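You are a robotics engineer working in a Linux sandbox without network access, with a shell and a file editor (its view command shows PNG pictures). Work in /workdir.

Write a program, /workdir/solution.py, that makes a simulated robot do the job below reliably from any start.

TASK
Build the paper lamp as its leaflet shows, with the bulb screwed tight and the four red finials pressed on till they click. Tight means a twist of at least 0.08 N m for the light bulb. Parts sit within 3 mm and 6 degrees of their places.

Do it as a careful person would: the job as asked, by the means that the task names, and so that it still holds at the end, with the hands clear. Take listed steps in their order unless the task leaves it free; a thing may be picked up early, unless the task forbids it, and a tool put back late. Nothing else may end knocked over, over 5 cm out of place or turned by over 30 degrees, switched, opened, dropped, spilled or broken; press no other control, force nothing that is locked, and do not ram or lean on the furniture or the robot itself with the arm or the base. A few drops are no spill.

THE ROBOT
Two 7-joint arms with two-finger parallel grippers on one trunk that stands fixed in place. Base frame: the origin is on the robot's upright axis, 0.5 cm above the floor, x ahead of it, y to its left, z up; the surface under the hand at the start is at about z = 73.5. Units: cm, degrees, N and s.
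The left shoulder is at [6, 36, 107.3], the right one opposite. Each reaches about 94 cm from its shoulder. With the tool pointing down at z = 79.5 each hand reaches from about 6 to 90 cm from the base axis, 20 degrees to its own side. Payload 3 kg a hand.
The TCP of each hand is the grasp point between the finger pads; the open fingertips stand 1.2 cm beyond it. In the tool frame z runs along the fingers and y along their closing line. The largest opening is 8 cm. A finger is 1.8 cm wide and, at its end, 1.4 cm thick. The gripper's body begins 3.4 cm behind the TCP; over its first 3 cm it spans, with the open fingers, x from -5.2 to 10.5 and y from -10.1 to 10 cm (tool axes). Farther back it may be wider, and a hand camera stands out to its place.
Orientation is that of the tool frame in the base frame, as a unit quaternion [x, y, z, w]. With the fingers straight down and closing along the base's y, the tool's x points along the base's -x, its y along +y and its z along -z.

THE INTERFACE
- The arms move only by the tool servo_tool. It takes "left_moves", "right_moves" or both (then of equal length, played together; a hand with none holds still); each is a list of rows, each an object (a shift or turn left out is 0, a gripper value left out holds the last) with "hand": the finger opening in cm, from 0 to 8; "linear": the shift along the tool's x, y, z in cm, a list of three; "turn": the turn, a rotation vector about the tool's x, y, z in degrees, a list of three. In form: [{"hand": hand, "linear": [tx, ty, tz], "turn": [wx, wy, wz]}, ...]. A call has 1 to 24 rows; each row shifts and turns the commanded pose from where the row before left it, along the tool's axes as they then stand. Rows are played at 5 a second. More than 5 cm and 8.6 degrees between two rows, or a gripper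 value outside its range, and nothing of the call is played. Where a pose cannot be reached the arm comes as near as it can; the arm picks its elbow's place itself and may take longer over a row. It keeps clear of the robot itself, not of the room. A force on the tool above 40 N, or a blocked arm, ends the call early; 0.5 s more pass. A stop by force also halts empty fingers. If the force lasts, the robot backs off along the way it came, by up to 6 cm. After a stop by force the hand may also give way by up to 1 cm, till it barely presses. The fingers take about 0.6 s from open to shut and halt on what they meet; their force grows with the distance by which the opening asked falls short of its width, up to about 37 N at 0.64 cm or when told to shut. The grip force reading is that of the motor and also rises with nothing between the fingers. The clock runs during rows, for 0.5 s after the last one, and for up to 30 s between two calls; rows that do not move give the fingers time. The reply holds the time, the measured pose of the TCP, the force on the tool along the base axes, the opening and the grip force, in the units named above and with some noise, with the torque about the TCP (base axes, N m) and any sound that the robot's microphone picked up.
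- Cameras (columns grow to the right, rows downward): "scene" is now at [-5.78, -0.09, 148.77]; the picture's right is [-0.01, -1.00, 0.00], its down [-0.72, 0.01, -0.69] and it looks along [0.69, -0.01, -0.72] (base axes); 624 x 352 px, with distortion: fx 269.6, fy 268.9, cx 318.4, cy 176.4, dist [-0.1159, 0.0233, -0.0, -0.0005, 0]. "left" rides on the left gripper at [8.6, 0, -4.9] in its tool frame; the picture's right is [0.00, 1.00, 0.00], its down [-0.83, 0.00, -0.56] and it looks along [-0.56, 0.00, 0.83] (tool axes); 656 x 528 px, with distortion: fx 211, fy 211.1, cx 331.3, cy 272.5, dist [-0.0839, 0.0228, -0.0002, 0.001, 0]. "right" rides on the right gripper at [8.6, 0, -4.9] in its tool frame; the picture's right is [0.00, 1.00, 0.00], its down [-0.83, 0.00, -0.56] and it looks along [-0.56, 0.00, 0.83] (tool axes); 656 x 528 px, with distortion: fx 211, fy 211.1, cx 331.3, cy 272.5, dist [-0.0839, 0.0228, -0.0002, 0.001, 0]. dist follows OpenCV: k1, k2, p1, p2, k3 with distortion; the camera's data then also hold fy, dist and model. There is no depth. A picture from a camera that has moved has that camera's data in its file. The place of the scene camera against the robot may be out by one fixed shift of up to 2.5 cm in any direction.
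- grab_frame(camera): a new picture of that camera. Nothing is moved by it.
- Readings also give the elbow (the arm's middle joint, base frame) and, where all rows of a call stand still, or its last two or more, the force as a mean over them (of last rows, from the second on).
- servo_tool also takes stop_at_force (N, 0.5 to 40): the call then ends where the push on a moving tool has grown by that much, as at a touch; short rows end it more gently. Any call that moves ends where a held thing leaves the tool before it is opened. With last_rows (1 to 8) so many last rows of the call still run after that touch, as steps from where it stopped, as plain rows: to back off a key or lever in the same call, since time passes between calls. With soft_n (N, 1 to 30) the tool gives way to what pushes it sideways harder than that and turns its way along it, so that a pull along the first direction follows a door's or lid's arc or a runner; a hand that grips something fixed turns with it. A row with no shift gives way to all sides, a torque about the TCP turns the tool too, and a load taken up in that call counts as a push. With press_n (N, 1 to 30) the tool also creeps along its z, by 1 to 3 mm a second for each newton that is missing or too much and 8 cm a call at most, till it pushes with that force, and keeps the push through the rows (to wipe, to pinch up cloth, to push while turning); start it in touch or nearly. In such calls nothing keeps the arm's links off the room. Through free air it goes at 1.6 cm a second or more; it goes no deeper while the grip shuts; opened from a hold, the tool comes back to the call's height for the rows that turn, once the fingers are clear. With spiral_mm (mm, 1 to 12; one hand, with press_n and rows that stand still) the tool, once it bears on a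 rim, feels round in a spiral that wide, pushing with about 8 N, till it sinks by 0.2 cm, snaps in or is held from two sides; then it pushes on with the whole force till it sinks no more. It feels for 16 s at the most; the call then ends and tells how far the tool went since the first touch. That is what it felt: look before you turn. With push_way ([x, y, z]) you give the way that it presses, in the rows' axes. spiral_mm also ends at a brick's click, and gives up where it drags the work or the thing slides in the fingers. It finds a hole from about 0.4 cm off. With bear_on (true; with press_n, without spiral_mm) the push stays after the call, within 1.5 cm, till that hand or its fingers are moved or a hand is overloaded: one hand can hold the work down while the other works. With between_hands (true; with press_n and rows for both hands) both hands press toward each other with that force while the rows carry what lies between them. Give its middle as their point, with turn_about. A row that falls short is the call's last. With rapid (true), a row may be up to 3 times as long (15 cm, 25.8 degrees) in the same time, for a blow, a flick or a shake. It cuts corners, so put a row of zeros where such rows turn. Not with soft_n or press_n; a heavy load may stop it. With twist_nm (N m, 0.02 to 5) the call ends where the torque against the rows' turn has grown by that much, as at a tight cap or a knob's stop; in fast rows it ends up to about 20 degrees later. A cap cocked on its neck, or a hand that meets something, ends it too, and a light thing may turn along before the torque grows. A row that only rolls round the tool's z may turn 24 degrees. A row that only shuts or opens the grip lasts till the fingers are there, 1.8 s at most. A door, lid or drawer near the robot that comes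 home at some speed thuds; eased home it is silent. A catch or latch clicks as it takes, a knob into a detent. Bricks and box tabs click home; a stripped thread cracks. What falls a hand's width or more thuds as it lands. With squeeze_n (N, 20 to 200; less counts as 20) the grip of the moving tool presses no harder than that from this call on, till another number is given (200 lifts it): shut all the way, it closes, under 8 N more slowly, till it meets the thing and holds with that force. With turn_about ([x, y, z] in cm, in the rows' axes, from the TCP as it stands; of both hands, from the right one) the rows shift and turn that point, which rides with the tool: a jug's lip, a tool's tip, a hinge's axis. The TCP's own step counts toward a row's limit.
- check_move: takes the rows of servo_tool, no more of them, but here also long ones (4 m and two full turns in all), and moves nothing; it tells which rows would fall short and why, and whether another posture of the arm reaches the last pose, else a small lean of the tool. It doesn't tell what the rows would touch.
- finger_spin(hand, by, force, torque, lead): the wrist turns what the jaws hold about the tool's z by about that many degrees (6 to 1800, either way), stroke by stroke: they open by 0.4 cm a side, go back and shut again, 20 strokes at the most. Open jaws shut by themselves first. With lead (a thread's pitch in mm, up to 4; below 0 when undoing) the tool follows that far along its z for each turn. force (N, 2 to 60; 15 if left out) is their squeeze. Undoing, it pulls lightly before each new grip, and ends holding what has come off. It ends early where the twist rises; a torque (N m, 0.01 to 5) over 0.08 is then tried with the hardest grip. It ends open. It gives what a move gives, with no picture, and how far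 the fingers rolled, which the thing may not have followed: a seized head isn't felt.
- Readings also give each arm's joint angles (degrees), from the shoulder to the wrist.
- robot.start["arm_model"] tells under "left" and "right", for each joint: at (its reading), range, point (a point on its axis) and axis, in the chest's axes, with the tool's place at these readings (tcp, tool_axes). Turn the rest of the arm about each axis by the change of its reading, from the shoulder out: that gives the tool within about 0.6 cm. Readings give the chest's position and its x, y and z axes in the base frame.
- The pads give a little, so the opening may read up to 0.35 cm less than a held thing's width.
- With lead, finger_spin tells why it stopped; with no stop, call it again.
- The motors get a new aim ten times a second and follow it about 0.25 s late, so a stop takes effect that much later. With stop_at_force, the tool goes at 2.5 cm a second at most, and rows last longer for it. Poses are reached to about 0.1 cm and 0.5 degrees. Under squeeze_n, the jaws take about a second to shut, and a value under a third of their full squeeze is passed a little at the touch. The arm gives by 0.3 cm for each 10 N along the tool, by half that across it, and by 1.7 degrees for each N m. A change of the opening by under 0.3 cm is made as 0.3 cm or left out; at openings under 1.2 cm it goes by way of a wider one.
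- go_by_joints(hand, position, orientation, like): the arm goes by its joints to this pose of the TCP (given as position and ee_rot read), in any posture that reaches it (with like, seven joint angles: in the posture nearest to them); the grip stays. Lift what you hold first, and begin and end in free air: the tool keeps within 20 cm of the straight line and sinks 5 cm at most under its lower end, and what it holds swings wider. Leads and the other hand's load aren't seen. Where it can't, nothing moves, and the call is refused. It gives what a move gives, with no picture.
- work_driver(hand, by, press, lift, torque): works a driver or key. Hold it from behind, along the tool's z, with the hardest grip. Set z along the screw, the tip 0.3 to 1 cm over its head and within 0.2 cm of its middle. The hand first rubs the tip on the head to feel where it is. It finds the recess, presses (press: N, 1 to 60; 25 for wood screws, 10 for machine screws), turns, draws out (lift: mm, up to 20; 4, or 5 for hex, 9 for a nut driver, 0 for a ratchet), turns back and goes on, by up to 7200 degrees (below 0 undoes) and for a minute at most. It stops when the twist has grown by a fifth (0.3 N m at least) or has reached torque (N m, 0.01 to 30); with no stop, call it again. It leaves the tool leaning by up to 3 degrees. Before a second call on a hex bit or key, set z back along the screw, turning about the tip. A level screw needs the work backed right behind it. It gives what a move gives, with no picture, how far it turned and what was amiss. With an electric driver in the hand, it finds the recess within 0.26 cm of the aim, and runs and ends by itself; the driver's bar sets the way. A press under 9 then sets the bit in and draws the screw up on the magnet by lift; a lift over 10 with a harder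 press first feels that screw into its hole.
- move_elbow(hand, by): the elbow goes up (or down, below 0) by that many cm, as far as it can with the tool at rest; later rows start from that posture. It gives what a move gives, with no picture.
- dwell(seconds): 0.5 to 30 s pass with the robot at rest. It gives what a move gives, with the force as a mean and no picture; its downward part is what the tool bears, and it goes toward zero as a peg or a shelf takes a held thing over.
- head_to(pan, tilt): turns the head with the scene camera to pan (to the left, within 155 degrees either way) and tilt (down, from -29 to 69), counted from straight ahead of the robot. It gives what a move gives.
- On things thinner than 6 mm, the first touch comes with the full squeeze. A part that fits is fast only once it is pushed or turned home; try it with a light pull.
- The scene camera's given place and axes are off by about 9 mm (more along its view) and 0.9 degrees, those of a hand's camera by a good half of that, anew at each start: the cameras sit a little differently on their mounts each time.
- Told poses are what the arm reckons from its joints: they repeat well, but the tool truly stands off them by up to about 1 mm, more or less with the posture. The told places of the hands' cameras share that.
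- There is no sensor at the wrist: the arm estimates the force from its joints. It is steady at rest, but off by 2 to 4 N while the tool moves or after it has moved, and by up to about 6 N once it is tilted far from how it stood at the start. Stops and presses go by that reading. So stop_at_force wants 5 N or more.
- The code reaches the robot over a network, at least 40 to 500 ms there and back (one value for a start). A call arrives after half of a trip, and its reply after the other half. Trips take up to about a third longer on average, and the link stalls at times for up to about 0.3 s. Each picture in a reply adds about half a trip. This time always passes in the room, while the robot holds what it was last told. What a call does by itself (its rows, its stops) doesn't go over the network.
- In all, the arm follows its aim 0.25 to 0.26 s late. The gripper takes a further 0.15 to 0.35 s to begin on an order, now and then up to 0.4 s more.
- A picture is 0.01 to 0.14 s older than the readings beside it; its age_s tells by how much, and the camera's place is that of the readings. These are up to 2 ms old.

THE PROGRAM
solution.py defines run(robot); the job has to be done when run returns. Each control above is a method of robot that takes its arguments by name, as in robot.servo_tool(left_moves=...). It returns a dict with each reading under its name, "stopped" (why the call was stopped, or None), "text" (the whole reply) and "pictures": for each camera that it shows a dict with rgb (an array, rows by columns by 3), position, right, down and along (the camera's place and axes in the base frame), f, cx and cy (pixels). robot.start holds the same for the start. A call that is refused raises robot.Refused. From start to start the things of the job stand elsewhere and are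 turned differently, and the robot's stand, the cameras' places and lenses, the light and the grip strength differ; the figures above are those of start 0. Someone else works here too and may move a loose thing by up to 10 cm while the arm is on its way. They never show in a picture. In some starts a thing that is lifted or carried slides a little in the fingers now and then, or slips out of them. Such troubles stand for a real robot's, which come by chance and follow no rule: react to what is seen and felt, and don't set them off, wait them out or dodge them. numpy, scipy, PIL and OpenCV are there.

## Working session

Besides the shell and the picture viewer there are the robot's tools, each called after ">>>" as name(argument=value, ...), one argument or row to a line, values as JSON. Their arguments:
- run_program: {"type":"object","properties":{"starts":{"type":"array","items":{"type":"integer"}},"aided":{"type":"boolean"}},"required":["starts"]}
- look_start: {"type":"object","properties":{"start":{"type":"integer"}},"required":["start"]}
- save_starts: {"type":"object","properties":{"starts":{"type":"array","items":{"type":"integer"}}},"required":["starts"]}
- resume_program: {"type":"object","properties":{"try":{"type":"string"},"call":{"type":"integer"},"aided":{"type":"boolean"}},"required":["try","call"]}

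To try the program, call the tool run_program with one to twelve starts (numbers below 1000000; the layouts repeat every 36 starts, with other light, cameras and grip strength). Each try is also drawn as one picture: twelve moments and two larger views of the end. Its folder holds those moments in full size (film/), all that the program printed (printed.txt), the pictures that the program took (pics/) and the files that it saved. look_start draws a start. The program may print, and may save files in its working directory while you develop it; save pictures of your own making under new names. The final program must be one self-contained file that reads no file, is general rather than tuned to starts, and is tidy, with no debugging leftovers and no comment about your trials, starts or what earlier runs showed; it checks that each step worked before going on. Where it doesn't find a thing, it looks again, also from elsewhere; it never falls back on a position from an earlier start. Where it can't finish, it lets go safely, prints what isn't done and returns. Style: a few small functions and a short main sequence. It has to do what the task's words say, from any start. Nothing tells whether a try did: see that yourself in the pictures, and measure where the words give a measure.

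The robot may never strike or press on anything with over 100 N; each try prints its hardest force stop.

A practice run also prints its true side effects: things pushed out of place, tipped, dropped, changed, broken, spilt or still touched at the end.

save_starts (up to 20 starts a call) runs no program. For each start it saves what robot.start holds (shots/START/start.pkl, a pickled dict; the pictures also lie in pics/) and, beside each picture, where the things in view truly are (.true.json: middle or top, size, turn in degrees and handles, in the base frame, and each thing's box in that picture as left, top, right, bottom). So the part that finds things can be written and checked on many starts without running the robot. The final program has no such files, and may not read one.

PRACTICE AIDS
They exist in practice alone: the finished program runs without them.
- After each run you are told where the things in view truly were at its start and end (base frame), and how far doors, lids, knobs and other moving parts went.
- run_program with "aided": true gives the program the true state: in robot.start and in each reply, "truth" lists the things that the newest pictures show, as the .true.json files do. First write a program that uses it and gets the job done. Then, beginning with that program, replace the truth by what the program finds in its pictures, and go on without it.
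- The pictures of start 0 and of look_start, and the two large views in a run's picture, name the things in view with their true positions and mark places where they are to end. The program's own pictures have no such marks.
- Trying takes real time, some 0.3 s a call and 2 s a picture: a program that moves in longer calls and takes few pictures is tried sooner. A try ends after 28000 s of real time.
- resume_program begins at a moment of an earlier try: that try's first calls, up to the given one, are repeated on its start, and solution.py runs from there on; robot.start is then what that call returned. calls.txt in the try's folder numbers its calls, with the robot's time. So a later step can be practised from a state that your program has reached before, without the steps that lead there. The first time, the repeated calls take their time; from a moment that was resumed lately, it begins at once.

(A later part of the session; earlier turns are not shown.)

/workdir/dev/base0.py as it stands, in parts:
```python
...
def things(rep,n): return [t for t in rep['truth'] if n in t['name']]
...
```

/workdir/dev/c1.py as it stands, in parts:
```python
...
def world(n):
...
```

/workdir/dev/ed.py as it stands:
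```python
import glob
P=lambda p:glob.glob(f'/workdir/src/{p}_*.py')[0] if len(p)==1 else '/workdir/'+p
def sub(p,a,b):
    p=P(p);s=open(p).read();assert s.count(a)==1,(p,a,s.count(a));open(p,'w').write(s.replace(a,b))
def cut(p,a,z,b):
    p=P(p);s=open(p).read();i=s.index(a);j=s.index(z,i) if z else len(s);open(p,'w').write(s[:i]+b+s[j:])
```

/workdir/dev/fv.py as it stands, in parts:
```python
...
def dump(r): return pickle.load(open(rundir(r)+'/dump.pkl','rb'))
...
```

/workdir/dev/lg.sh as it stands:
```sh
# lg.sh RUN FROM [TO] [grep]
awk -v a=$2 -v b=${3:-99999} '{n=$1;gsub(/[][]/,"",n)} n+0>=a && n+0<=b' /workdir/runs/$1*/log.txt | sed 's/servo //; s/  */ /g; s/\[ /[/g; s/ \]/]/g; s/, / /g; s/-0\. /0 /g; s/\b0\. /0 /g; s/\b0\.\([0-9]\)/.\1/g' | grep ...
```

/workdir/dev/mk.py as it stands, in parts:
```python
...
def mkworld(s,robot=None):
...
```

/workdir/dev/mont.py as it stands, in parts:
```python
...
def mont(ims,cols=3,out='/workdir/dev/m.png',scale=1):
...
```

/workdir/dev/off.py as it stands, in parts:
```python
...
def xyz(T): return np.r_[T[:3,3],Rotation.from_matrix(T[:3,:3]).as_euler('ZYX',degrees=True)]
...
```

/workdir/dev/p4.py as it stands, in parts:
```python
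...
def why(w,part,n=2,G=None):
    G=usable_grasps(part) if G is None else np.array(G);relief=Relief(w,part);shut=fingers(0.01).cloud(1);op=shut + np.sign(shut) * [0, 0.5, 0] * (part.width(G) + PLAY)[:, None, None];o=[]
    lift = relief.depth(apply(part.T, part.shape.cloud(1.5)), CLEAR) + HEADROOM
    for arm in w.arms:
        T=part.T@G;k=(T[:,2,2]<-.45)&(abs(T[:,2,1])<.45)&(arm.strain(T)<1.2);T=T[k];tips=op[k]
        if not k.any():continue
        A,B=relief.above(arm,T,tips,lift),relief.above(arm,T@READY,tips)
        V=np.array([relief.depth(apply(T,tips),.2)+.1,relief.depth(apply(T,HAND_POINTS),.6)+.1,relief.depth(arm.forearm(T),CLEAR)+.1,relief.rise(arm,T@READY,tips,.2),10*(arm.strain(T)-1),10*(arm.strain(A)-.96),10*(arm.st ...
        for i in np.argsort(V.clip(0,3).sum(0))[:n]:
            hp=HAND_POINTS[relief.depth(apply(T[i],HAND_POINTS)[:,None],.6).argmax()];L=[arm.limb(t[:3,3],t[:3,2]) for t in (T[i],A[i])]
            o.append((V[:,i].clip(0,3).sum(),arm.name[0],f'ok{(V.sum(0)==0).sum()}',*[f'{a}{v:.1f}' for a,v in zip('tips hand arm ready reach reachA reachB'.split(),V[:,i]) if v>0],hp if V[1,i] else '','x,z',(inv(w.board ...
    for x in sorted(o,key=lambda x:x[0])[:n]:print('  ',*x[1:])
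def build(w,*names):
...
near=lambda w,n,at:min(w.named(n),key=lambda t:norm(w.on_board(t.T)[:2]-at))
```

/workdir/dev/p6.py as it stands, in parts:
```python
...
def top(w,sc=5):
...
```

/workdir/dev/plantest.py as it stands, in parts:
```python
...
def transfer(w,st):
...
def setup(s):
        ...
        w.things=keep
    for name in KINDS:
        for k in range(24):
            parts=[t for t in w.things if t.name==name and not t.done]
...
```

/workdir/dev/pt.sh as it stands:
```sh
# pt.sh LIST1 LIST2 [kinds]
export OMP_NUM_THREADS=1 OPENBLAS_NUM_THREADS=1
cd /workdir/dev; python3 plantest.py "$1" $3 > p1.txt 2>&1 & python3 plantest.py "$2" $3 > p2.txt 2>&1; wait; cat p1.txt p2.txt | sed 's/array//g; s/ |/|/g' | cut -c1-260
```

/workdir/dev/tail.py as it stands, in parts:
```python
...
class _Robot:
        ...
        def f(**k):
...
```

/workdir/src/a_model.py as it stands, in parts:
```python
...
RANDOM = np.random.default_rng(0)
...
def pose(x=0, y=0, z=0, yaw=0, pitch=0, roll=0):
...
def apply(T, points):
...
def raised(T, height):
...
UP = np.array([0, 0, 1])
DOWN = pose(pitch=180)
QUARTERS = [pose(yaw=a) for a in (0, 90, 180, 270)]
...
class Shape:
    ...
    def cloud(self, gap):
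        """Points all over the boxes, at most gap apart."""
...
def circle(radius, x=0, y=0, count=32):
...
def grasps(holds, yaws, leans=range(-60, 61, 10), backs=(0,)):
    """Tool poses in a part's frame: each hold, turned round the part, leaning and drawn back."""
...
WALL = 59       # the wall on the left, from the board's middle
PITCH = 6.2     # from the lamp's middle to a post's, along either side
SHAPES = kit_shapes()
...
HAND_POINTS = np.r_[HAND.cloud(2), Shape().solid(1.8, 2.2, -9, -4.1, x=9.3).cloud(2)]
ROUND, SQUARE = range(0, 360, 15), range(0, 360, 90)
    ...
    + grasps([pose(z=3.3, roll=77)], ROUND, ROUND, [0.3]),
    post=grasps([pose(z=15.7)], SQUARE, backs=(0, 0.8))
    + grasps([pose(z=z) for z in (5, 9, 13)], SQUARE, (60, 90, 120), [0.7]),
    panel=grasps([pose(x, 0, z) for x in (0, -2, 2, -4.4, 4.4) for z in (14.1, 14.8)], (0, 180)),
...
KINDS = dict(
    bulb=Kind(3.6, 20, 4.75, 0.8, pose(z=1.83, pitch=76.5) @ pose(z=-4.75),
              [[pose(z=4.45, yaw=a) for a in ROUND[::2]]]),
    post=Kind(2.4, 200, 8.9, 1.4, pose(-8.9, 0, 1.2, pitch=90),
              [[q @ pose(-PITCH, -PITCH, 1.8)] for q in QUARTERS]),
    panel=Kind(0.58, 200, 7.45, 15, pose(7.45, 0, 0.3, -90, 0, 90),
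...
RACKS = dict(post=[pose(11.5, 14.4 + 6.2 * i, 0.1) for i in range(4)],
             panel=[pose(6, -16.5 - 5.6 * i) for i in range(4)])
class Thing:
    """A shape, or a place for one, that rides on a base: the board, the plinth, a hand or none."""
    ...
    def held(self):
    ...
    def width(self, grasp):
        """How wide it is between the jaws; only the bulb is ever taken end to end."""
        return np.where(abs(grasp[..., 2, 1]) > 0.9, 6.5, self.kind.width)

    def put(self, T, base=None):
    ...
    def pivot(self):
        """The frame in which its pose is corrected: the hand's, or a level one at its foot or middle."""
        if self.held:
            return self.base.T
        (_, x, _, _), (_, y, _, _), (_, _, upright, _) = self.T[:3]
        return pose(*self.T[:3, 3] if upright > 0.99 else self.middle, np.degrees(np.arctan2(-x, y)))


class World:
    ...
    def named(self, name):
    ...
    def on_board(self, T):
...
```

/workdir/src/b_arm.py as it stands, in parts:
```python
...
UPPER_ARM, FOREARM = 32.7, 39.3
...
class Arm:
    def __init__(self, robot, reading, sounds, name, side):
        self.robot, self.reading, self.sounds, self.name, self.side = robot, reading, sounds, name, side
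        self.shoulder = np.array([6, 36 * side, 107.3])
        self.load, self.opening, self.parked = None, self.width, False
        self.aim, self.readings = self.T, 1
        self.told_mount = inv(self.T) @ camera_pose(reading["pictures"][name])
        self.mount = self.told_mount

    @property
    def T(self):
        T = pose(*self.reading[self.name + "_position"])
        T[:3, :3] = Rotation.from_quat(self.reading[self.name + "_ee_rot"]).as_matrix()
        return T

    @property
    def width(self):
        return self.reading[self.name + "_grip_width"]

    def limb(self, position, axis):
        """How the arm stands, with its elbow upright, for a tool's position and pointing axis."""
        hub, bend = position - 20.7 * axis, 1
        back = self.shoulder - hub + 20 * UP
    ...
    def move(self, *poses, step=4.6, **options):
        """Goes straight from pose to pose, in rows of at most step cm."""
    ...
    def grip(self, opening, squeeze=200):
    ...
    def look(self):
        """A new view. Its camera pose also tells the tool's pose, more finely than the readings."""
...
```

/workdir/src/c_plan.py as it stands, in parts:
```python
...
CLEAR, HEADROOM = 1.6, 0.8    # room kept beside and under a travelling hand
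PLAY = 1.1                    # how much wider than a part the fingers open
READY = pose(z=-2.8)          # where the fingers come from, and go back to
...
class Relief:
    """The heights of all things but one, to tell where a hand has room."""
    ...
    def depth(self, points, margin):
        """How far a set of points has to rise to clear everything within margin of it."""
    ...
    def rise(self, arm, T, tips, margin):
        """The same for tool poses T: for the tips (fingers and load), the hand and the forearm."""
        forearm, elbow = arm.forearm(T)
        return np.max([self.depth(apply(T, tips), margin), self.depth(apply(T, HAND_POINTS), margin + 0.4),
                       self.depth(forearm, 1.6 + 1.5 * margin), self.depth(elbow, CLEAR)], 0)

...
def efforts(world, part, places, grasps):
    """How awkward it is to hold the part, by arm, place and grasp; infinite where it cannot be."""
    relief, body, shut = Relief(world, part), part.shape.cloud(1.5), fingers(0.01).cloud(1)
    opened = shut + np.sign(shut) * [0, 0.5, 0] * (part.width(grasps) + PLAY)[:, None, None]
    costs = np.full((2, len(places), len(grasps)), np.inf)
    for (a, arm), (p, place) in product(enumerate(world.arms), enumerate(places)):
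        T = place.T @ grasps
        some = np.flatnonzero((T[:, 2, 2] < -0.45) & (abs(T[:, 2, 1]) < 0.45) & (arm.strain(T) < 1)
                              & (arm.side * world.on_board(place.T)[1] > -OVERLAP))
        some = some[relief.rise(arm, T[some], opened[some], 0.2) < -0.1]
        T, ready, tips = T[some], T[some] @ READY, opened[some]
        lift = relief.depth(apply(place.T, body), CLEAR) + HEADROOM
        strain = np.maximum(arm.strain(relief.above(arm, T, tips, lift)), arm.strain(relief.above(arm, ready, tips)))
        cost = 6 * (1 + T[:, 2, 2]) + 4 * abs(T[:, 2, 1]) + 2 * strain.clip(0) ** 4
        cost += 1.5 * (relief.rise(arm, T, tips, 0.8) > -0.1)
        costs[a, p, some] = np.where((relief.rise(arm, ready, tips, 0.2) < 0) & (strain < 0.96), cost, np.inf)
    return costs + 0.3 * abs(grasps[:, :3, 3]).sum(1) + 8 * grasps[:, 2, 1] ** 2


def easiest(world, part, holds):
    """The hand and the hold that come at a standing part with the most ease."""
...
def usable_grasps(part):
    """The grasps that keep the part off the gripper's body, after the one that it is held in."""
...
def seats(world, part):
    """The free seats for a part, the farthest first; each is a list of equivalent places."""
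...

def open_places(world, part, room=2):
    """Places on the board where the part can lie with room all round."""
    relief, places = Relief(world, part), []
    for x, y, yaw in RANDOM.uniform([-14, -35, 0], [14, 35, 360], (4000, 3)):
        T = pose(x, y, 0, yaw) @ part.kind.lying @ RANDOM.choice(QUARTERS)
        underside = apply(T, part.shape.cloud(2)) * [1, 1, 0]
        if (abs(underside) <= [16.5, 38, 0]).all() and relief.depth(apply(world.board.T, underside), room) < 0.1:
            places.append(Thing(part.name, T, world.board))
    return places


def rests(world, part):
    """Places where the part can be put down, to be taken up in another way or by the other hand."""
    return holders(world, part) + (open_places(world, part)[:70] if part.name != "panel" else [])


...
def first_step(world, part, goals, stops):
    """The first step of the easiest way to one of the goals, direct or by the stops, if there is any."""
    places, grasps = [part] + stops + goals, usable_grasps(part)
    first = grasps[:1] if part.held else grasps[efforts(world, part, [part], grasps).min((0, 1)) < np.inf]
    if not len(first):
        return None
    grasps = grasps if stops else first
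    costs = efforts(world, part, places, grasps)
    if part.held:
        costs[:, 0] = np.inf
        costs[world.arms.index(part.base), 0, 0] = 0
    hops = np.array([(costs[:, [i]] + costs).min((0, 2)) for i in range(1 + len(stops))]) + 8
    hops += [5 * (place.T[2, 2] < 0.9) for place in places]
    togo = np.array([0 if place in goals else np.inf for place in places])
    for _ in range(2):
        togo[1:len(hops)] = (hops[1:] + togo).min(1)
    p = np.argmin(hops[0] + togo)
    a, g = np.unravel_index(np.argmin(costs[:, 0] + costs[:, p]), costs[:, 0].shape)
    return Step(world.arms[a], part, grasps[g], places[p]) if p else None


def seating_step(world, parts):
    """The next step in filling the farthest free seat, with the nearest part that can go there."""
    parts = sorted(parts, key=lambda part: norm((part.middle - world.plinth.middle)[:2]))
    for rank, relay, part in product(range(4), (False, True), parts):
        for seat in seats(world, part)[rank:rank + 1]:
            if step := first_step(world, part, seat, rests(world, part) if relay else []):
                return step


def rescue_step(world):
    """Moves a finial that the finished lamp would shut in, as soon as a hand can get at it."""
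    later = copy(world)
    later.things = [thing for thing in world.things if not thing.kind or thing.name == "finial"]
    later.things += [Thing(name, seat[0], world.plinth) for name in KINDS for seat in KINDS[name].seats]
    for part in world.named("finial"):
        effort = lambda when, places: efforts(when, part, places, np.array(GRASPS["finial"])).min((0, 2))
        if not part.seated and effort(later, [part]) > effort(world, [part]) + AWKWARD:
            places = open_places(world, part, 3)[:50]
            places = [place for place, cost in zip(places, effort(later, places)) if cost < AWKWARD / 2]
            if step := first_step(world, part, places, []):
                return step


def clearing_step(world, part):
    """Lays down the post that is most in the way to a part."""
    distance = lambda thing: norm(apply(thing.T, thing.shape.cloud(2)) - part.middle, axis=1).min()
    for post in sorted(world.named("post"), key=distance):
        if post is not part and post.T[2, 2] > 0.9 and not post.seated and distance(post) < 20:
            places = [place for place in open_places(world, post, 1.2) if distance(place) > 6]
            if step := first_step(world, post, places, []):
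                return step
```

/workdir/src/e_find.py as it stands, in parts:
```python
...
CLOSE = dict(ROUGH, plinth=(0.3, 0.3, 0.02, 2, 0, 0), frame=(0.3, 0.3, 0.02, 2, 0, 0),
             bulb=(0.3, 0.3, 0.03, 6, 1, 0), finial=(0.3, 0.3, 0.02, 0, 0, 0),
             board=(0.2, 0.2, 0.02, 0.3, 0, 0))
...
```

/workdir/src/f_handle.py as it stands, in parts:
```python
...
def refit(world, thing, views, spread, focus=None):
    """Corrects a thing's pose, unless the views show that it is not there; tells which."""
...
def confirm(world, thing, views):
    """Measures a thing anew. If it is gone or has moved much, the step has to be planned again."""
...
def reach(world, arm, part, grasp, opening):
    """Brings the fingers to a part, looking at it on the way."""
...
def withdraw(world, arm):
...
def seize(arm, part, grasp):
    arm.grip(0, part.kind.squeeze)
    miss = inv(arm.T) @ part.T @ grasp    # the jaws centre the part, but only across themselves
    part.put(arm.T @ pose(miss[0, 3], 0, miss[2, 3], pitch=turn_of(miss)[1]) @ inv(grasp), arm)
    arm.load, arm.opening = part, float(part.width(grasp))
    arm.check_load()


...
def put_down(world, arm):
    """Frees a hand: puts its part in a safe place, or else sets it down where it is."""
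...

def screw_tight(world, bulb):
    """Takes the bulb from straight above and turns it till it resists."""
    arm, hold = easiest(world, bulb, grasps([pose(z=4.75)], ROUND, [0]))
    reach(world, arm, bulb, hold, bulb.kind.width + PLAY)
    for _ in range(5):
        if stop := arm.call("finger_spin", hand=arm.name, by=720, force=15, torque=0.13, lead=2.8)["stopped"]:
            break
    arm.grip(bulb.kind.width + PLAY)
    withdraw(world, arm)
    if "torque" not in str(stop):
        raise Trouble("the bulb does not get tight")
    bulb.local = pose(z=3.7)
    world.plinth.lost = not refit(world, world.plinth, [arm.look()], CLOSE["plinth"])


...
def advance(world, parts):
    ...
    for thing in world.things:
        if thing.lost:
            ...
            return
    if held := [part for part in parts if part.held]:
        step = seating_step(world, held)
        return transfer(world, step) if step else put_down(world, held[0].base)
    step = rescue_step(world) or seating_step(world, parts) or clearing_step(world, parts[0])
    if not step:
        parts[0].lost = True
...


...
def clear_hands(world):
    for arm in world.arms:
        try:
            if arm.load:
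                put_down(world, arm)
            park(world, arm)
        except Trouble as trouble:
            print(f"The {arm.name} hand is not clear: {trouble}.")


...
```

```bash
cd /workdir/dev && sed -i 's/relief.depth(arm.forearm(T),CLEAR)+.1,/relief.depth(arm.forearm(T)[0],1.9)+.1,relief.depth(arm.forearm(T)[1],CLEAR)+.1,/; s/tips hand arm ready/tips hand arm elbow ready/' p4.py && cat > p5.py <<'E'
from p4 import *
w,R=setup(0);f=near(w,'finial',(13,-18));build(w,'bulb','post','panel','frame');why(w,f,3)
for p in w.named('finial'):
    if p is not f: p.put(seats(w,p)[0][0].T,w.plinth);p.done=True
G=usable_grasps(f);c=efforts(w,f,[f],G);print(np.isfinite(c).sum((1,2)),c.min())
print(seating_step(w,[f]))
w,R=setup(12);f=near(w,'finial',(9,-10));print(12,w.on_board(f.T));why(w,f,3);build(w,'bulb');why(w,f,1);build(w,'post');why(w,f,1);build(w,'panel');why(w,f,2)
E
python3 p5.py
```

```text
   r ok0 tips0.2  x,z [ 0.54  0.68  0.5   0.31  0.39 -0.87] span 71.0,70.2 bend 0.69,0.69 roll 112
   r ok0 tips0.3  x,z [ 0.51  0.64  0.57  0.36  0.45 -0.82] span 70.9,70.0 bend 0.61,0.61 roll 105
   r ok0 tips0.3  x,z [ 0.51  0.64  0.57  0.36  0.45 -0.82] span 70.5,70.0 bend 0.59,0.59 roll 104
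[0 0] inf
None
12 [  8.93 -10.27   0.  ]
   r ok0 tips0.4  x,z [-0.05  0.99 -0.09  0.   -0.09 -1.  ] span 65.9,65.4 bend 0.89,0.93 roll 110
   r ok0 hand0.9 [11.1 -2.2 -4.1] x,z [-0.05  0.98 -0.17  0.01 -0.17 -0.98] span 66.4,65.8 bend 0.89,0.93 roll 114
   r ok0 tips0.4 hand0.7 [11.1 -2.2 -4.1] x,z [-0.05  0.99 -0.09  0.   -0.09 -1.  ] span 66.0,65.4 bend 0.88,0.93 roll 110
   r ok0 tips0.4 reach0.4 reachA0.7 reachB0.7  x,z [ 0.12  0.99 -0.09 -0.01 -0.09 -1.  ] span 66.2,65.7 bend 0.90,0.94 roll 120
   r ok0 hand11.7 ready9.1 [ 7.5   0.73 -4.1 ] x,z [ 0.11  0.9   0.42  0.05  0.42 -0.91] span 63.2,62.0 bend 0.64,0.74 roll 84
   r ok0 hand0.5 [11.1 -2.2 -4.1] x,z [-0.11 -0.9  -0.42  0.05  0.42 -0.91] span 63.0,61.8 bend 0.64,0.75 roll -96
   r ok0 hand0.5 [11.1  -0.73 -4.1 ] x,z [ 0.05 -0.9  -0.42 -0.02  0.42 -0.91] span 64.3,63.4 bend 0.71,0.80 roll -103
```

```bash
cd /workdir/dev && cat > e1.py <<'E'
from ed import *
sub('c','PLAY = 1.1 ','PLAY = 0.9 ')
sub('c','self.depth(apply(T, HAND_POINTS), margin + 0.4),','self.depth(apply(T, HAND_POINTS), 0.2 + 1.1 * margin),')
sub('c','self.depth(forearm, 1.6 + 1.5 * margin)','self.depth(forearm, 1.2 + 1.5 * margin)')
sub('c','opened[some], 0.2) < -0.1]','opened[some], 0) < -0.1]')
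sub('c','''        cost += 1.5 * (relief.rise(arm, T, tips, 0.8) > -0.1)
        costs[a, p, some] = np.where((relief.rise(arm, ready, tips, 0.2) < 0)''','''        cost += sum(1.5 * (relief.rise(arm, T, tips, margin) > -0.1) for margin in (0.2, 0.4, 0.8))
        costs[a, p, some] = np.where((relief.rise(arm, ready, tips, 0) < 0)''')
sub('a','''        return np.where(abs(grasp[..., 2, 1]) > 0.9, 6.5, self.kind.width)''','''        return np.where(abs(grasp[..., 2, 1]) > 0.9, 6.5, self.kind.width if self.kind else SOCKET)''')
sub('a','''PITCH = 6.2 ''','''SOCKET = 3.2    # the width of the bulb's socket, by which the plinth is held
PITCH = 6.2 ''')
sub('f','''def screw_tight(''','''def draw_near(world):
    """Sets the plinth a little nearer if its far side is out of reach and there is room."""
    plinth, shift = world.plinth, pose(*-4.3 * world.board.T[:3, 0])
    sides = apply(plinth.T, np.c_[circle(PITCH, count=4), [36] * 4])
    footing = apply(shift @ plinth.T, plinth.shape.cloud(0.8))
    if (np.min([arm.limb(sides, -UP).span for arm in world.arms], 0).max() > UPPER_ARM + FOREARM
            and Relief(world, plinth).depth(footing, 0) < 0.5):
        arm, hold = easiest(world, plinth, grasps([pose(z=4.8)], ROUND, [0]))
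        reach(world, arm, plinth, hold, SOCKET + PLAY)
        arm.grip(0)
        start = arm.aim
        arm.move(raised(start, 0.7), raised(shift @ start, 0.7), shift @ start, step=0.3)
        arm.grip(SOCKET + PLAY)
        plinth.put(shift @ plinth.T)
        withdraw(world, arm)
        confirm(world, plinth, [arm.look()])


def screw_tight(''')
sub('dev/plantest.py','''    for name in KINDS:
''','''    R.wd=3.2;p0=w.plinth.T;draw_near(w);R.o+=' near'*(p0 is not w.plinth.T)
    for name in KINDS:
''')
E
python3 e1.py; sh pt.sh "[0,9,8]" "[12,24,20]"
```

```text
0|bu l17/60|po l0 l0 l0 l0|pa r10 r10 r10 r10|fr l0|fi r5 l10 r30 r0|| ey45 j22 d0.7 n60 54s
9|bu r26/50|po l30 l10 l10 l0|pa r10 r10 r20 FAIL(pa:el to its seat [([  6., -33.])])|fr l0|fi r30 l10 r0 r5|| ey45 j22 d0.8 n72 lim7:5 66s
8|po l40/50* l60/30*|bu l15s20* l46/30|po r10 l30 l50/40 l30/60* l10|pa r10 r0 r0 r0|fr l0|fi r0 r5 r0 r25|| ey47 j26 d1.3 n64 transfer>pick>reach>travel>go[ 1. 52. 5.][42. 42. 47.] tcp[11. 32. 20.] sh36 97s
12 near|po r50/40* FAIL(bu:lb to its seat [([19., 35.])]) l0 l20 r50/40 l0|pa r20 r10 r0 r0|fr l0|fi r30 r5 r0 r0|| ey42 j28 d0.6 n57 70s
24 near|bu r27/40|po l30 l40 l20 l10|pa r20 r10 r0 r0|fr l0|fi r20 r25 r5 r0|| ey48 j23 d0.6 n77 [ 14. -16.  5.][48. 45. 34.] tcp[-22. 31. 37.] sh46 lim7:5 47s
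20|bu l6* l27/50|po l10 l0 l0 l0|pa l10 r30 r0* l0 r30|fr l0|fi l5 r0* l0 r10 r25|| ey40 j29 d0.8 n84 127s
```

```bash
cd /workdir/dev && cat > p5.py <<'E'
from p6 import *
for s in range(36):
    w,_=mkworld(s);sides = apply(w.plinth.T, np.c_[circle(PITCH, count=4), [36] * 4]);m=np.min([arm.limb(sides, -UP).span for arm in w.arms], 0).max()
    if m>70:print(s,round(m,1),end='; ')
w,R=setup(9);print([w.on_board(t.T) for t in w.named('finial')],w.on_board(w.plinth.T))
w,R=setup(12);b=w.named('bulb')[0];print(w.on_board(pose(*b.middle)),w.on_board(b.T));P=w.named('post')
for k in (3,2,1):
    G=usable_grasps(P[k]);c=efforts(w,P[k],[P[k]],G)[:,0];print('post',k,[('lr'[a],xyz(G[g]@DOWN).round().astype(int)[2:].tolist()) for a,g in zip(*np.nonzero(np.isfinite(c)))])
    why(w,P[k],2,[g for g in G if -g[2,2]<.8])
    w.things.remove(P[k]);print('bulb');why(w,b,1)
w,R=setup(12);w2,_=setup(8);mont([top(w),top(w2)],2)
E
python3 p5.py | sed 's/array//g'
```

```text
1 72.8; 7 70.6; 9 78.5; 10 70.0; 12 74.2; 15 73.4; 21 72.3; 24 74.5; 30 71.3; 35 71.4; [([-14.99,  -3.66,   0.  ]), ([  0.32, -35.99,   0.  ]), ([-10.02, -37.69,   0.  ]), ([ -2.55, -10.43,   0.  ])] [ 3.9  -0.07  0.  ]
[17.05 30.98  1.77] [19.3  34.83  0.14]
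post 3 [('l', [16, 0, -50, 0]), ('l', [16, 0, -40, 0]), ('l', [16, 0, -40, 0]), ('l', [16, 0, -30, 0]), ('l', [16, 0, -30, 0]), ('l', [16, 0, -20, 0]), ('l', [16, 0, -20, 0]), ('l', [16, 0, -10, 0]), ('l', [16, 0, -10, 0]), ('l', [16, 0, 0, 0]), ('l', [16, 0, 0, 0]), ('l', [16, 0, 10, 0]), ('l', [16, 0, 10, 0]), ('l', [16, 90, -30, 0]), ('l', [16, 90, -30, 0]), ('l', [16, 90, -20, 0]), ('l', [16, 90, -20, 0]), ('l', [16, 90, -10, 0]), ('l', [16, 90, -10, 0]), ('l', [16, 90, 0, 0]), ('l', [16, 90, 0, 0]), ('l', [16, 180, -10, 0]), ('l', [16, 180, -10, 0]), ('l', [16, 180, 0, 0]), ('l', [16, 180, 0, 0]), ('l', [16, 180, 10, 0]), ('l', [16, 180, 10, 0]), ('l', [16, 180, 20, 0]), ('l', [16, 180, 20, 0]), ('l', [16, 180, 30, 0]), ('l', [16, 180, 30, 0]), ('l', [16, 180, 40, 0]), ('l', [16, 180, 40, 0]), ('l', [16, 180, 50, 0]), ('l', [16, -90, 0, 0]), ('l', [16, -90, 0, 0]), ('l', [16, -90, 10, 0]), ('l', [16, -90, 10, 0]), ('l', [16, -90, 20, 0]), ('l', [16, -90, 20, 0]), ('l', [16, -90, 30, 0]), ('l', [16, -90, 30, 0])]
   l ok6  x,z [-0.    0.64 -0.77  0.   -0.77 -0.64] span 68.9,68.8 bend 0.64,0.65 roll -114
   l ok6  x,z [-0.    0.77 -0.64  0.   -0.64 -0.77] span 68.4,68.5 bend 0.75,0.76 roll -110
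bulb
   l ok0 tips1.5  x,z [ 0.18 -0.82  0.55  0.26 -0.5  -0.83] span 69.8,68.4 bend 0.65,0.74 roll 78
post 2 [('l', [16, 0, -30, 0]), ('l', [16, 0, -30, 0]), ('l', [16, 0, -20, 0]), ('l', [16, 0, -20, 0]), ('l', [16, 0, -10, 0]), ('l', [16, 0, -10, 0]), ('l', [16, 0, 0, 0]), ('l', [16, 0, 0, 0]), ('l', [16, 90, -20, 0]), ('l', [16, 90, -10, 0]), ('l', [16, 90, -10, 0]), ('l', [16, 90, 0, 0]), ('l', [16, 90, 0, 0]), ('l', [16, 90, 10, 0]), ('l', [16, 90, 10, 0]), ('l', [16, 90, 20, 0]), ('l', [16, 90, 20, 0]), ('l', [16, 90, 30, 0]), ('l', [16, 90, 30, 0]), ('l', [16, 90, 40, 0]), ('l', [16, 90, 40, 0]), ('l', [16, 90, 50, 0]), ('l', [16, 90, 50, 0]), ('l', [16, 90, 60, 0]), ('l', [16, 90, 60, 0]), ('l', [16, 180, 0, 0]), ('l', [16, 180, 0, 0]), ('l', [16, 180, 10, 0]), ('l', [16, 180, 10, 0]), ('l', [16, 180, 20, 0]), ('l', [16, 180, 20, 0]), ('l', [16, 180, 30, 0]), ('l', [16, 180, 30, 0]), ('l', [16, -90, -60, 0]), ('l', [16, -90, -60, 0]), ('l', [16, -90, -50, 0]), ('l', [16, -90, -50, 0]), ('l', [16, -90, -40, 0]), ('l', [16, -90, -40, 0]), ('l', [16, -90, -30, 0]), ('l', [16, -90, -30, 0]), ('l', [16, -90, -20, 0]), ('l', [16, -90, -20, 0]), ('l', [16, -90, -10, 0]), ('l', [16, -90, -10, 0]), ('l', [16, -90, 0, 0]), ('l', [16, -90, 0, 0]), ('l', [16, -90, 10, 0]), ('l', [16, -90, 10, 0]), ('l', [5, 90, 60, 0]), ('l', [9, 90, 60, 0]), ('l', [13, 90, 60, 0])]
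   l ok15  x,z [-0.   -0.64  0.77 -0.   -0.77 -0.64] span 68.3,68.3 bend 0.62,0.63 roll 68
   l ok15  x,z [-0.   -0.64  0.77 -0.   -0.77 -0.64] span 68.3,68.3 bend 0.62,0.63 roll 67
bulb
   l ok0 reachA0.1  x,z [-0.93 -0.37 -0.06  0.13 -0.16 -0.98] span 71.5,71.2 bend 0.91,0.91 roll 20
post 1 [('l', [16, 0, -30, 0]), ('l', [16, 0, -30, 0]), ('l', [16, 0, -20, 0]), ('l', [16, 0, -20, 0]), ('l', [16, 0, -10, 0]), ('l', [16, 0, -10, 0]), ('l', [16, 0, 0, 0]), ('l', [16, 0, 0, 0]), ('l', [16, 90, 0, 0]), ('l', [16, 90, 0, 0]), ('l', [16, 90, 10, 0]), ('l', [16, 90, 10, 0]), ('l', [16, 90, 20, 0]), ('l', [16, 90, 20, 0]), ('l', [16, 90, 30, 0]), ('l', [16, 90, 30, 0]), ('l', [16, 90, 40, 0]), ('l', [16, 90, 40, 0]), ('l', [16, 90, 50, 0]), ('l', [16, 90, 50, 0]), ('l', [16, 90, 60, 0]), ('l', [16, 90, 60, 0]), ('l', [16, 180, 0, 0]), ('l', [16, 180, 0, 0]), ('l', [16, 180, 10, 0]), ('l', [16, 180, 10, 0]), ('l', [16, 180, 20, 0]), ('l', [16, 180, 20, 0]), ('l', [16, 180, 30, 0]), ('l', [16, 180, 30, 0]), ('l', [16, -90, -60, 0]), ('l', [16, -90, -60, 0]), ('l', [16, -90, -50, 0]), ('l', [16, -90, -50, 0]), ('l', [16, -90, -40, 0]), ('l', [16, -90, -40, 0]), ('l', [16, -90, -30, 0]), ('l', [16, -90, -30, 0]), ('l', [16, -90, -20, 0]), ('l', [16, -90, -20, 0]), ('l', [16, -90, -10, 0]), ('l', [16, -90, -10, 0]), ('l', [16, -90, 0, 0]), ('l', [16, -90, 0, 0]), ('l', [5, 90, 60, 0]), ('l', [9, 90, 60, 0]), ('l', [13, 90, 60, 0])]
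   l ok15  x,z [-0.   -0.77  0.64 -0.   -0.64 -0.77] span 68.2,68.2 bend 0.72,0.73 roll 76
   l ok15  x,z [-0.   -0.77  0.64 -0.   -0.64 -0.77] span 68.2,68.2 bend 0.72,0.73 roll 76
bulb
   l ok7  x,z [-0.93 -0.29 -0.24  0.24  0.06 -0.97] span 69.9,69.6 bend 0.81,0.82 roll 27
```

View /workdir/dev/m.png

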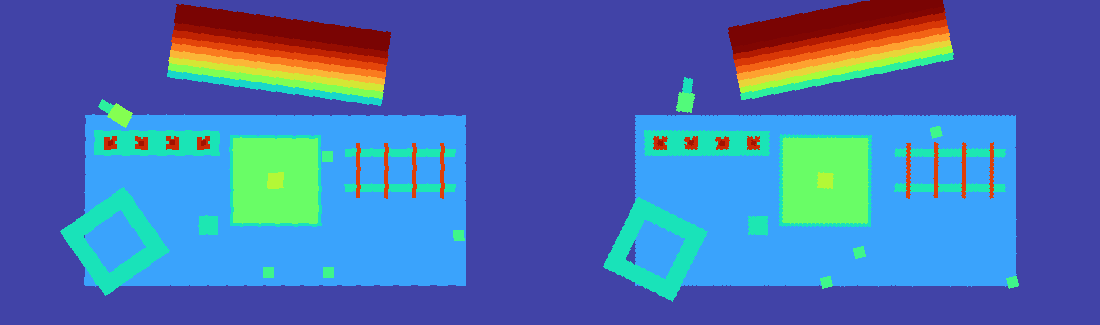

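```bash
cd /workdir/dev && cat > e1.py <<'E'
from ed import *
cut('c','def open_places(','def rests(','''def open_places(world, part, room, count):
    """Some places on the board where the part can lie with room all round."""
    relief, poses = Relief(world, part), []
    for yaw, turn in product(ROUND, QUARTERS):
        T = np.tile(pose(yaw=yaw) @ part.kind.lying @ turn, (400, 1, 1))
        T[:, :2, 3] += RANDOM.uniform([-14, -35], [14, 35], (400, 2))
        under = apply(T, part.shape.cloud(2)) * [1, 1, 0]
        free = relief.depth(apply(world.board.T, under), room) < 0.1
        poses += list(T[free & (abs(under) <= [16.5, 38, 0]).all((1, 2))])
    return [Thing(part.name, T, world.board) for T in RANDOM.permutation(poses)[:count]]


''')
sub('c','(open_places(world, part)[:70] if','(open_places(world, part, 2, 70) if')
sub('c','open_places(world, part, 3)[:50]','open_places(world, part, 3, 50)')
sub('c','open_places(world, post, 1.2) if','open_places(world, post, 1.2, 500) if')
cut('f','def draw_near(','def screw_tight(','''def draw_near(world):
    """Sets the plinth a little nearer if its far side is out of reach and there is room."""
    plinth, relief = world.plinth, Relief(world, world.plinth)
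    sides = apply(plinth.T, np.c_[circle(PITCH, count=4), [36] * 4])
    span = np.min([arm.limb(sides, -UP).span for arm in world.arms], 0).max()
    shifts = [pose(*world.board.T[:3, :2] @ [-4.3, y]) for y in (0, 1, -1)]
    shifts = [shift for shift in shifts if relief.depth(apply(shift @ plinth.T, plinth.shape.cloud(0.8)), 0.2) < 0.5]
    if shifts and span > UPPER_ARM + FOREARM + 1.5:
        arm, hold = easiest(world, plinth, grasps([pose(z=4.8)], ROUND, [0]))
        reach(world, arm, plinth, hold, SOCKET + PLAY)
        arm.grip(0)
        arm.move(raised(arm.aim, 0.7), raised(shifts[0] @ arm.aim, 0.7), shifts[0] @ arm.aim, step=0.3)
        arm.grip(SOCKET + PLAY)
        plinth.put(shifts[0] @ plinth.T)
        withdraw(world, arm)
        plinth.lost = not refit(world, plinth, [arm.look()], CLOSE["plinth"])


''')
E
python3 e1.py; sh pt.sh "[9,8]" "[12,24]"
```

```text
9|bu r26/50|po l30 l10 l10 l0|pa r10 r10 r20 FAIL(pa:el to its seat [([  6., -33.])])|fr l0|fi r30 l10 r0 r5|| ey45 j22 d0.8 n72 lim7:5 65s
8|po l50/40* l40/50*|bu l15s20* r26/50|po r10 l30 l50/40 l40/50* l10|pa r10 r0 r0 r0|fr l0|fi r0 r5 r0 r25|| ey47 j24 d0.4 n59 transfer>pick>reach[ 4. 52. 0.][41. 41. 47.] tcp[ 3. 35. 4.] sh36 98s
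12 near|po l40/50* l40/50*|bu l12/18s20* r26/50|po l10 l20 l50/40 l30/60* l10|pa r20 r10 r0 r0|fr l0|fi r30 r5 r0 r0|| ey49 j27 d0.3 n77 transfer>release>withdraw[-3. 55. -4.][41. 43. 49.] tcp[ 5. 37. 5.] sh39 90s
24 near|bu r27/40|po l30 l40 l20 l10|pa r20 r10 r0 r0|fr l0|fi r20 r25 r5 r0|| ey48 j25 d0.9 n75 [ 14. -16.  5.][48. 45. 34.] tcp[-22. 31. 37.] sh46 lim7:5 47s
```

```bash
cd /workdir/dev && cat > p5.py <<'E'
from p6 import *
w,R=setup(9);b=w.named('bulb')[0];print(w.on_board(pose(*b.middle)),w.on_board(b.T));P0=w.plinth.T
rel=Relief(w,w.plinth)
build(w,'bulb','post')
for d in [(0,0),(-2,0),(-3,0),(-3,2),(-3.5,2),(-4,2),(-4.3,0),(-4.3,1)]:
  for yaw in (0,15):
    w.plinth.put(pose(*w.board.T[:3,:2]@d)@P0@pose(yaw=yaw));p=w.named('panel')[0];S=seats(w,p)[0]
    print(d,yaw,rel.depth(apply(w.plinth.T,w.plinth.shape.cloud(.8)),.2).round(1),efforts(w,p,S,usable_grasps(p)).min((1,2)))
E
python3 p5.py | sed 's/array//g'
```

```text
[-10.07  -9.44   1.89] [-14.07 -11.71   0.72]
(0, 0) 0 2.4 [10.69   inf]
(0, 0) 15 2.4 [7.48  inf]
(-2, 0) 0 2.4 [6.69  inf]
(-2, 0) 15 2.4 [5.87  inf]
(-3, 0) 0 3.7 [ 7.68 11.09]
(-3, 0) 15 2.4 [5.45  inf]
(-3, 2) 0 -0.0 [ 7.33 11.68]
(-3, 2) 15 -0.0 [5.15  inf]
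(-3.5, 2) 0 -0.0 [ 5.67 12.22]
(-3.5, 2) 15 -0.0 [5.03  inf]
(-4, 2) 0 3.7 [5.79 8.81]
(-4, 2) 15 -0.0 [4.93  inf]
(-4.3, 0) 0 3.7 [6.15 8.4 ]
(-4.3, 0) 15 2.4 [5.08  inf]
(-4.3, 1) 0 3.7 [5.88 8.82]
(-4.3, 1) 15 2.4 [4.97  inf]
```

```bash
cd /workdir/dev && cp ../src/f_handle.py f_with_draw_near.txt && cat > e1.py <<'E'
from ed import *
cut('f','def draw_near(','def screw_tight(','')
sub('a','''self.kind.width if self.kind else SOCKET)''','''self.kind.width)''')
sub('a','''SOCKET = 3.2    # the width of the bulb's socket, by which the plinth is held
''','')
sub('dev/plantest.py','''    R.wd=3.2;p0=w.plinth.T;draw_near(w);R.o+=' near'*(p0 is not w.plinth.T)
''','')
sub('f','''    if held := [part for part in parts if part.held]:
        step = seating_step(world, held)
        return transfer(world, step) if step else put_down(world, held[0].base)
    step = rescue_step(world) or seating_step(world, parts) or clearing_step(world, parts[0])
''','''    for arm in world.arms:
        if arm.load:
            step = arm.load in parts and seating_step(world, [arm.load])
            return transfer(world, step) if step else put_down(world, arm)
    movable = [part for part in world.named(parts[0].name) if part.seated and part.name in RACKS]
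    step = (rescue_step(world) or seating_step(world, parts) or seating_step(world, movable)
            or clearing_step(world, parts[0]))
''')
sub('f','''    arm.load, arm.opening = part, float(part.width(grasp))
''','''    arm.load, arm.opening, part.done = part, float(part.width(grasp)), False
''')
E
python3 e1.py; timeout 570 sh pt.sh "[9,24,1,3,5,7]" "[12,15,21,30,35,6]"
```

```text
9|bu r26/50|po l30 l10 l10 l0|pa r10 r10 r20 l40 r10|fr l0|fi r30 l10 r0 r5|| ey45 j22 d0.4 n85 lim7:5 71s
24|bu r37/30|po l30 r20 l10 r10 l10 l20|pa r10 r0|fi r20*|pa r10 r30 r10|fr l10|fi r10 r10 r0 r0|| ey48 j21 d0.5 n89 [ 14. -16.  5.][48. 45. 34.] tcp[-22. 31. 37.] sh46 86s
1|bu r36/40|po l10 l0 l0 l0|pa l20 r20 r10 r0|fr l0|fi r10 r20 r5 r0|| ey41 j30 d0.5 n59 62s
3|bu l9s20* r26/50|po l10 l0 l0 l0|pa l10 r20 r10 r0* l0|fr l0|fi l10 r35 r5|| ey40 j25 d0.8 n68 63s
5|bu l28/53s20|po l0 l0 l0 l0|pa l20 r0 r10 r0|fr l0|fi r10 r10 r5 r0|| ey44 j24 d0.4 n48 67s
7|bu r17/60|po l10 l0 l0 l0|pa l20 r0 r10 r0|fr l0|fi r10 l0 r0 r5|| ey43 j23 d0.5 n68 76s
12|po r40/50* l40/50* FAIL(bu:lb to its seat [([19., 35.])]) l20 l30 l50/40 r50/40|pa r20 r10 r0 r0|fr l0|fi r30 r5 l0 r0|| ey47 j29 d0.5 n83 transfer>pick>reach>travel>go[-3. 56. -2.][41. 42. 47.] tcp[ 6. 35. 5.] sh39 111s
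15|bu r37/40|po l10 l0 l0 l0|pa r20 r0 r10 r0|fr l0|fi l10 l5 r0 r0|| ey41 j20 d0.5 n55 70s
21|bu r23s20* r18/62s20|po l30 l20 l20 l10|pa r20 r0 r10 r0|fr l0|fi r5 r10 r0 r0|| ey46 j21 d0.5 n74 72s
30|bu r28/53s20|po l10 l0 l0 l0|pa l20 r10 r20 r10|fr l0|fi l10 r25 r5 r5|| ey43 j28 d0.8 n66 68s
35|bu l47/30|po l0 l10 l0 l0|pa r10 r10 r0 r0|fr l0|fi l5 r0 r5 r0|| ey42 j26 d1.1 n54 67s
6|bu l28/53s20|po l30 l20 l10 l10|pa r10 r10 r0 r0|fr l0|fi r10 r5 r0 r0|| ey44 j25 d1.3 n62 65s
```

```bash
cd /workdir/dev && cat > p5.py <<'E'
from p6 import *
w,R=setup(12);p=w.named('post')[3];G=usable_grasps(p);G=G[np.isfinite(efforts(w,p,[p],G)[0,0])&(-G[:,2,2]<.9)]
print([xyz(g@DOWN).round(1)[2:].tolist() for g in G])
PL=open_places(w,p,1.2,5000);c=efforts(w,p,PL,G)[0];print(len(PL),np.isfinite(c).sum(0))
for i in np.flatnonzero(np.isfinite(c).any(1))[:12]:print(w.on_board(pose(*PL[i].middle))[:2].round(),(inv(w.board.T)@PL[i].T)[:2,2].round(1),c[i].min().round(1),end=' | ')
print();import collections
print(collections.Counter(tuple((w.on_board(pose(*q.middle))[:2]/6).round()*6) for q in PL).most_common(12))
k=0
for q in PL:
    if abs(w.on_board(pose(*q.middle))[1])<12 and ((q.T@G)[:,2,2]<-.7).any() and k<6:
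        k+=1;p.put(q.T);print(w.on_board(pose(*q.middle))[:2].round(),(inv(w.board.T)@q.T)[:2,2].round(1));why(w,p,1,G)
E
python3 p5.py | sed 's/array//g; s/np.float64//g'
```

```text
[[15.7, 0.0, -50.0, 0.0], [15.7, 0.0, -40.0, 0.0], [16.3, 0.0, -40.0, 0.0], [15.7, 0.0, -30.0, 0.0], [16.4, 0.0, -30.0, 0.0], [15.7, 90.0, -30.0, 0.0], [16.4, 90.0, -30.0, 0.0], [15.7, 180.0, 30.0, 0.0], [16.4, 180.0, 30.0, 0.0], [15.7, 180.0, 40.0, 0.0], [16.3, 180.0, 40.0, 0.0], [15.7, 180.0, 50.0, 0.0], [15.7, -90.0, 30.0, 0.0], [16.4, -90.0, 30.0, 0.0]]
1032 [0 0 2 0 0 0 1 0 0 0 0 0 0 0]
[ 6. 26.] [0. 1.] 11.7 | [ -8. -17.] [-0.9 -0.5] 9.4 | [ 5. 27.] [0. 1.] 8.7 | 
[(((-6.0), (-24.0)), 235), (((-12.0), (-24.0)), 151), (((-6.0), (-18.0)), 134), (((-12.0), (-18.0)), 69), (((-6.0), (-30.0)), 51), (((-6.0), (-12.0)), 50), (((-12.0), (-12.0)), 44), (((-6.0), (18.0)), 41), (((-12.0), (12.0)), 40), (((-12.0), (6.0)), 40), (((-12.0), (-30.0)), 36), (((-12.0), (0.0)), 32)]
[-8. -9.] [-0. -1.]
[-10.   2.] [-0. -1.]
   l ok0 tips0.4 hand0.8 ready5.2 reach0.4 reachA0.0 reachB1.3 [-2.3   6.62 -3.6 ] x,z [ 0.    0.77  0.64  0.    0.64 -0.77] span 71.9,71.1 bend 0.84,0.83 roll -40
[-12.   9.] [ 0.3 -1. ]
   l ok0 tips2.8 hand0.8 [-2.3   4.73 -3.6 ] x,z [-0.2   0.74  0.64 -0.17  0.62 -0.77] span 69.2,68.8 bend 0.91,0.90 roll -28
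[-10.   9.] [0. 1.]
[-12.   6.] [ 0.3 -1. ]
   l ok0 tips0.4 hand0.8 reachB1.4 [-2.3   4.73 -3.6 ] x,z [-0.2   0.74  0.64 -0.17  0.62 -0.77] span 71.5,71.1 bend 0.87,0.87 roll -30
[-11.  -4.] [-0. -1.]
```

```bash
cd /workdir/dev && cat > e1.py <<'E'
from ed import *
sub('a','''    post=grasps([pose(z=15.7)], SQUARE, backs=(0, 0.8))
''','''    post=grasps([pose(z=15.7)], SQUARE) + grasps([pose(z=15.1)], SQUARE, range(-90, 91, 10), [0.8])
''')
sub('c','(400, 1, 1)','(1000, 1, 1)');sub('c','(400, 2))','(1000, 2))');sub('c','post, 1.2, 500)','post, 1.2, 2000)')
E
python3 e1.py; sed -i '/^print();/,$d' p5.py; time python3 p5.py | sed 's/array//g; s/np.float64//g' | tail -n +2; sh pt.sh "[12]" "[8]" bu,po
```

```text
2826 [0 0 0 0 0 0 0 0 6 1 1 0 0 0]
[ 5. 28.] [0. 1.] 8.5 | [ 5. 26.] [0. 1.] 8.5 | [ 5. 27.] [0. 1.] 8.5 | [ -7. -16.] [-0.9 -0.5] 13.6 | [ 6. 27.] [0. 1.] 11.6 | [ -7. -16.] [-0.9 -0.5] 7.9 | [ 5. 25.] [0. 1.] 11.5 | 12|po l40/50* l60/30*|bu l12/18s20* l36/40|po l20 l30 l50/40 r10 r10 r10 r10 r10 r10 r10 r10 r10|| ey48 j18 d0.5 n28 transfer>pick>reach>travel>go[-6. 45. 2.][42. 43. 48.] tcp[ 9. 38. 21.] sh39 111s
8|po l40/50* l40/50*|bu l15s20* r36/40|po r10 l50/40 l10 l30/60* l10|| ey48 j23 d0.6 n31 transfer>release>withdraw[ 5. 52. -3.][40. 41. 48.] tcp[ 3. 36. 5.] sh36 79s
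real	0m26.400s
user	0m26.011s
sys	0m0.141s
```

```bash
cd /workdir/dev && cat > e1.py <<'E'
from ed import *
cut('c','def seating_step(','def rescue_step(','''def seating_step(world, parts):
    """The next step in filling the farthest free seat. A part that is seated only moves to a farther one."""
    parts = sorted(parts, key=lambda part: (part.seated, norm((part.middle - world.plinth.middle)[:2])))
    for rank, relay, part in product(range(4), (False, True), parts):
        for seat in seats(world, part)[rank:rank + 1]:
            if not part.seated or (seat[0].T[0, 3] > part.T[0, 3] and not relay):
                if step := first_step(world, part, seat, rests(world, part) if relay else []):
                    return step


''')
sub('f','''    movable = [part for part in world.named(parts[0].name) if part.seated and part.name in RACKS]
    step = (rescue_step(world) or seating_step(world, parts) or seating_step(world, movable)
            or clearing_step(world, parts[0]))
''','''    movable = [part for part in world.named(parts[0].name) if part in parts or part.name in RACKS]
    step = (rescue_step(world) or seating_step(world, [part for part in parts if not part.upright])
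            or seating_step(world, [part for part in movable if part.upright]) or clearing_step(world, parts[0]))
''')
sub('a','''    @property
    def held(self):''','''    @property
    def upright(self):
        return self.T[2, 2] > 0.97

    @property
    def held(self):''')
sub('a','''        (_, x, _, _), (_, y, _, _), (_, _, upright, _) = self.T[:3]
        return pose(*self.T[:3, 3] if upright > 0.99 else self.middle, np.degrees(np.arctan2(-x, y)))''','''        x, y, _ = self.T[:3, 1]
        return pose(*self.T[:3, 3] if self.upright else self.middle, np.degrees(np.arctan2(-x, y)))''')
sub('c','[5 * (place.T[2, 2] < 0.9) for','[5 * (not place.upright) for')
sub('c','post.T[2, 2] > 0.9 and','post.upright and')
E
python3 e1.py; (sh pt.sh "[12,24,9]+list(range(0,36,2))" "[8,12]+list(range(1,36,2))" > all.txt 2>&1 &) ; sleep 400; cat p1.txt p2.txt | cut -c1-200
```

```text
12 |po l40/50* l50/40* |bu l12/18s20* r36/40 |po l50/40 l50/40 l20 l10 |pa r20 r10 r0 r0 |fr l0 |fi r30 r5 l0 r0 || ey47 j23 d1.0 n85 transfer>insert>travel>go[-1. 32. -5.][40. 41. 47.] tcp[-2. 34. 20
24 |bu r37/30 |po l20 r20 l20 r10 l10 l20 |pa r10 r30 r10 |fi r20* |pa r10 r0 |fr l10 |fi r10 r10 r0 r0 || ey48 j21 d0.5 n87 [ 14. -16.  5.][48. 45. 34.] tcp[-22. 31. 37.] sh46 92s
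9 |bu r26/50 |po l30 l10 l10 l0 |pa r10 l40 r10 r20 r10 |fr l0 |fi r30 l10 r0 r5 || ey45 j22 d0.8 n82 lim7:5 70s
0 |bu l17/60 |po l0 l0 l0 l0 |pa r10 r10 r10 r10 |fr l0 |fi r5 l10 r30 r0 || ey45 j24 d0.9 n63 56s
2 |bu l37/40 |po l0 l10 l0 l0 |pa r10 r0 r0 r0 |fr l0 |fi l0 r10 r0 r25 || ey41 j19 d0.3 n50 lim7:4 62s
8 |po l40/50* l40/50* |bu l15s20* l46/30 |po l50/40 l50/40 r0 r0 l10 l10 |pa r10 r0 r0 r0 |fr l0 |fi r0 r5 r0 r25 || ey47 j21 d0.7 n56 transfer>pick>reach>travel>go[-2. 50. 13.][43. 43. 47.] tcp[12. 3
12 |po l40/50* l50/40* |bu l12/18s20* l36/40 |po l50/40 l50/40 l20 l10 |pa r20 r10 r0 r0 |fr l0 |fi r30 r5 l0 r0 || ey48 j29 d1.1 n85 transfer>insert>travel>go[ 1. 29. -8.][39. 41. 48.] tcp[-3. 36. 21
1 |bu r36/40 |po l10 l0 l0 l0 |pa l20 r20 r10 r0 |fr l0 |fi r10 r20 r5 r0 || ey41 j30 d0.4 n65 65s
3 |bu l14s20* r36/40 |po l10 l0 l0 l0 |pa l10 r20 r10 l0 r10 |fr l0 |fi l10 r35 r5 || ey40 j23 d0.3 n74 68s
```

```bash
cd /workdir/dev && cat > c5.py <<'E'
from fv import *
F,S=dump('028_start16')
for n in (243,270):
  for a,b,c,d in S[n]['things']:
    if a=='panel':print(n,xyz(b),c,d)
for n in (251,257,264,270,275,277,279):
    print(n,[(t['centre'],t['tilt']) for t in S.get(('truth',n),[]) if 'panel' in t['name']])
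E
python3 c5.py; sh lg.sh 028_start16 256 260 fit; python3 fv.py 450 028_start16 120f 121f 216f
```

```text
243 [  6.02 -16.52  -0.06  -0.04  -0.     2.09] 0 (False, False)
243 [  6.03 -22.12  -0.06  -0.03   0.     2.05] 0 (False, False)
243 [  6.02 -27.75  -0.08  -0.19  -0.     1.88] 0 (False, False)
243 [  6.04 -33.29  -0.03  -0.14   0.     2.1 ] 0 (False, False)
270 [ 35.69 -12.72  74.25 -12.17  -0.    89.87] None (False, False)
270 [   0.05    0.05   14.13 -179.75   -0.15 -179.96] right (False, False)
270 [  6.02 -27.75  -0.08  -0.19  -0.     1.88] 0 (False, False)
270 [  6.04 -33.29  -0.03  -0.14   0.     2.1 ] 0 (False, False)
251 [([61.1, -29.3, 82.2], 2), ([60.0, -34.8, 82.2], 2), ([58.8, -40.2, 82.2], 2), ([57.6, -45.7, 82.2], 2)]
257 [([61.2, -29.4, 82.2], 3), ([60.0, -34.8, 82.2], 2), ([58.8, -40.2, 82.2], 2), ([57.6, -45.7, 82.2], 2)]
264 [([61.2, -29.4, 82.2], 3), ([60.0, -34.8, 82.2], 2), ([58.8, -40.2, 82.2], 2), ([57.6, -45.7, 82.2], 2)]
270 [([61.2, -29.4, 82.2], 3), ([60.0, -34.7, 84.8], 2), ([58.8, -40.2, 82.2], 2), ([57.6, -45.7, 82.2], 2)]
275 [([61.3, -29.0, 82.2], 0), ([65.1, -17.5, 105.0], 40), ([58.8, -40.2, 82.2], 2), ([57.6, -45.7, 82.2], 2)]
277 [([61.3, -29.0, 82.2], 0), ([70.9, -18.8, 105.1], 40), ([58.8, -40.2, 82.2], 2), ([57.6, -45.7, 82.2], 2)]
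279 [([61.3, -29.0, 82.2], 0), ([68.0, -18.1, 105.4], 40), ([58.8, -40.2, 82.2], 2), ([57.6, -45.7, 82.2], 2)]
[260] fit#113 panel 2 .34 [.05 -.08 0 .3 0 1.46]
[260] fit#114 panel 2 .05 [.02 0 0 -.06 0 -.1]
[260] fit#115 panel 2 .00 [0 0 0 0 0 0.]
[260] fit#116 panel 2 .10 [.01 -.01 0 .05 0 .05]
[260] fit#117 panel 2 .41 [-.24 .11 .01 .32 0 -.13]
```

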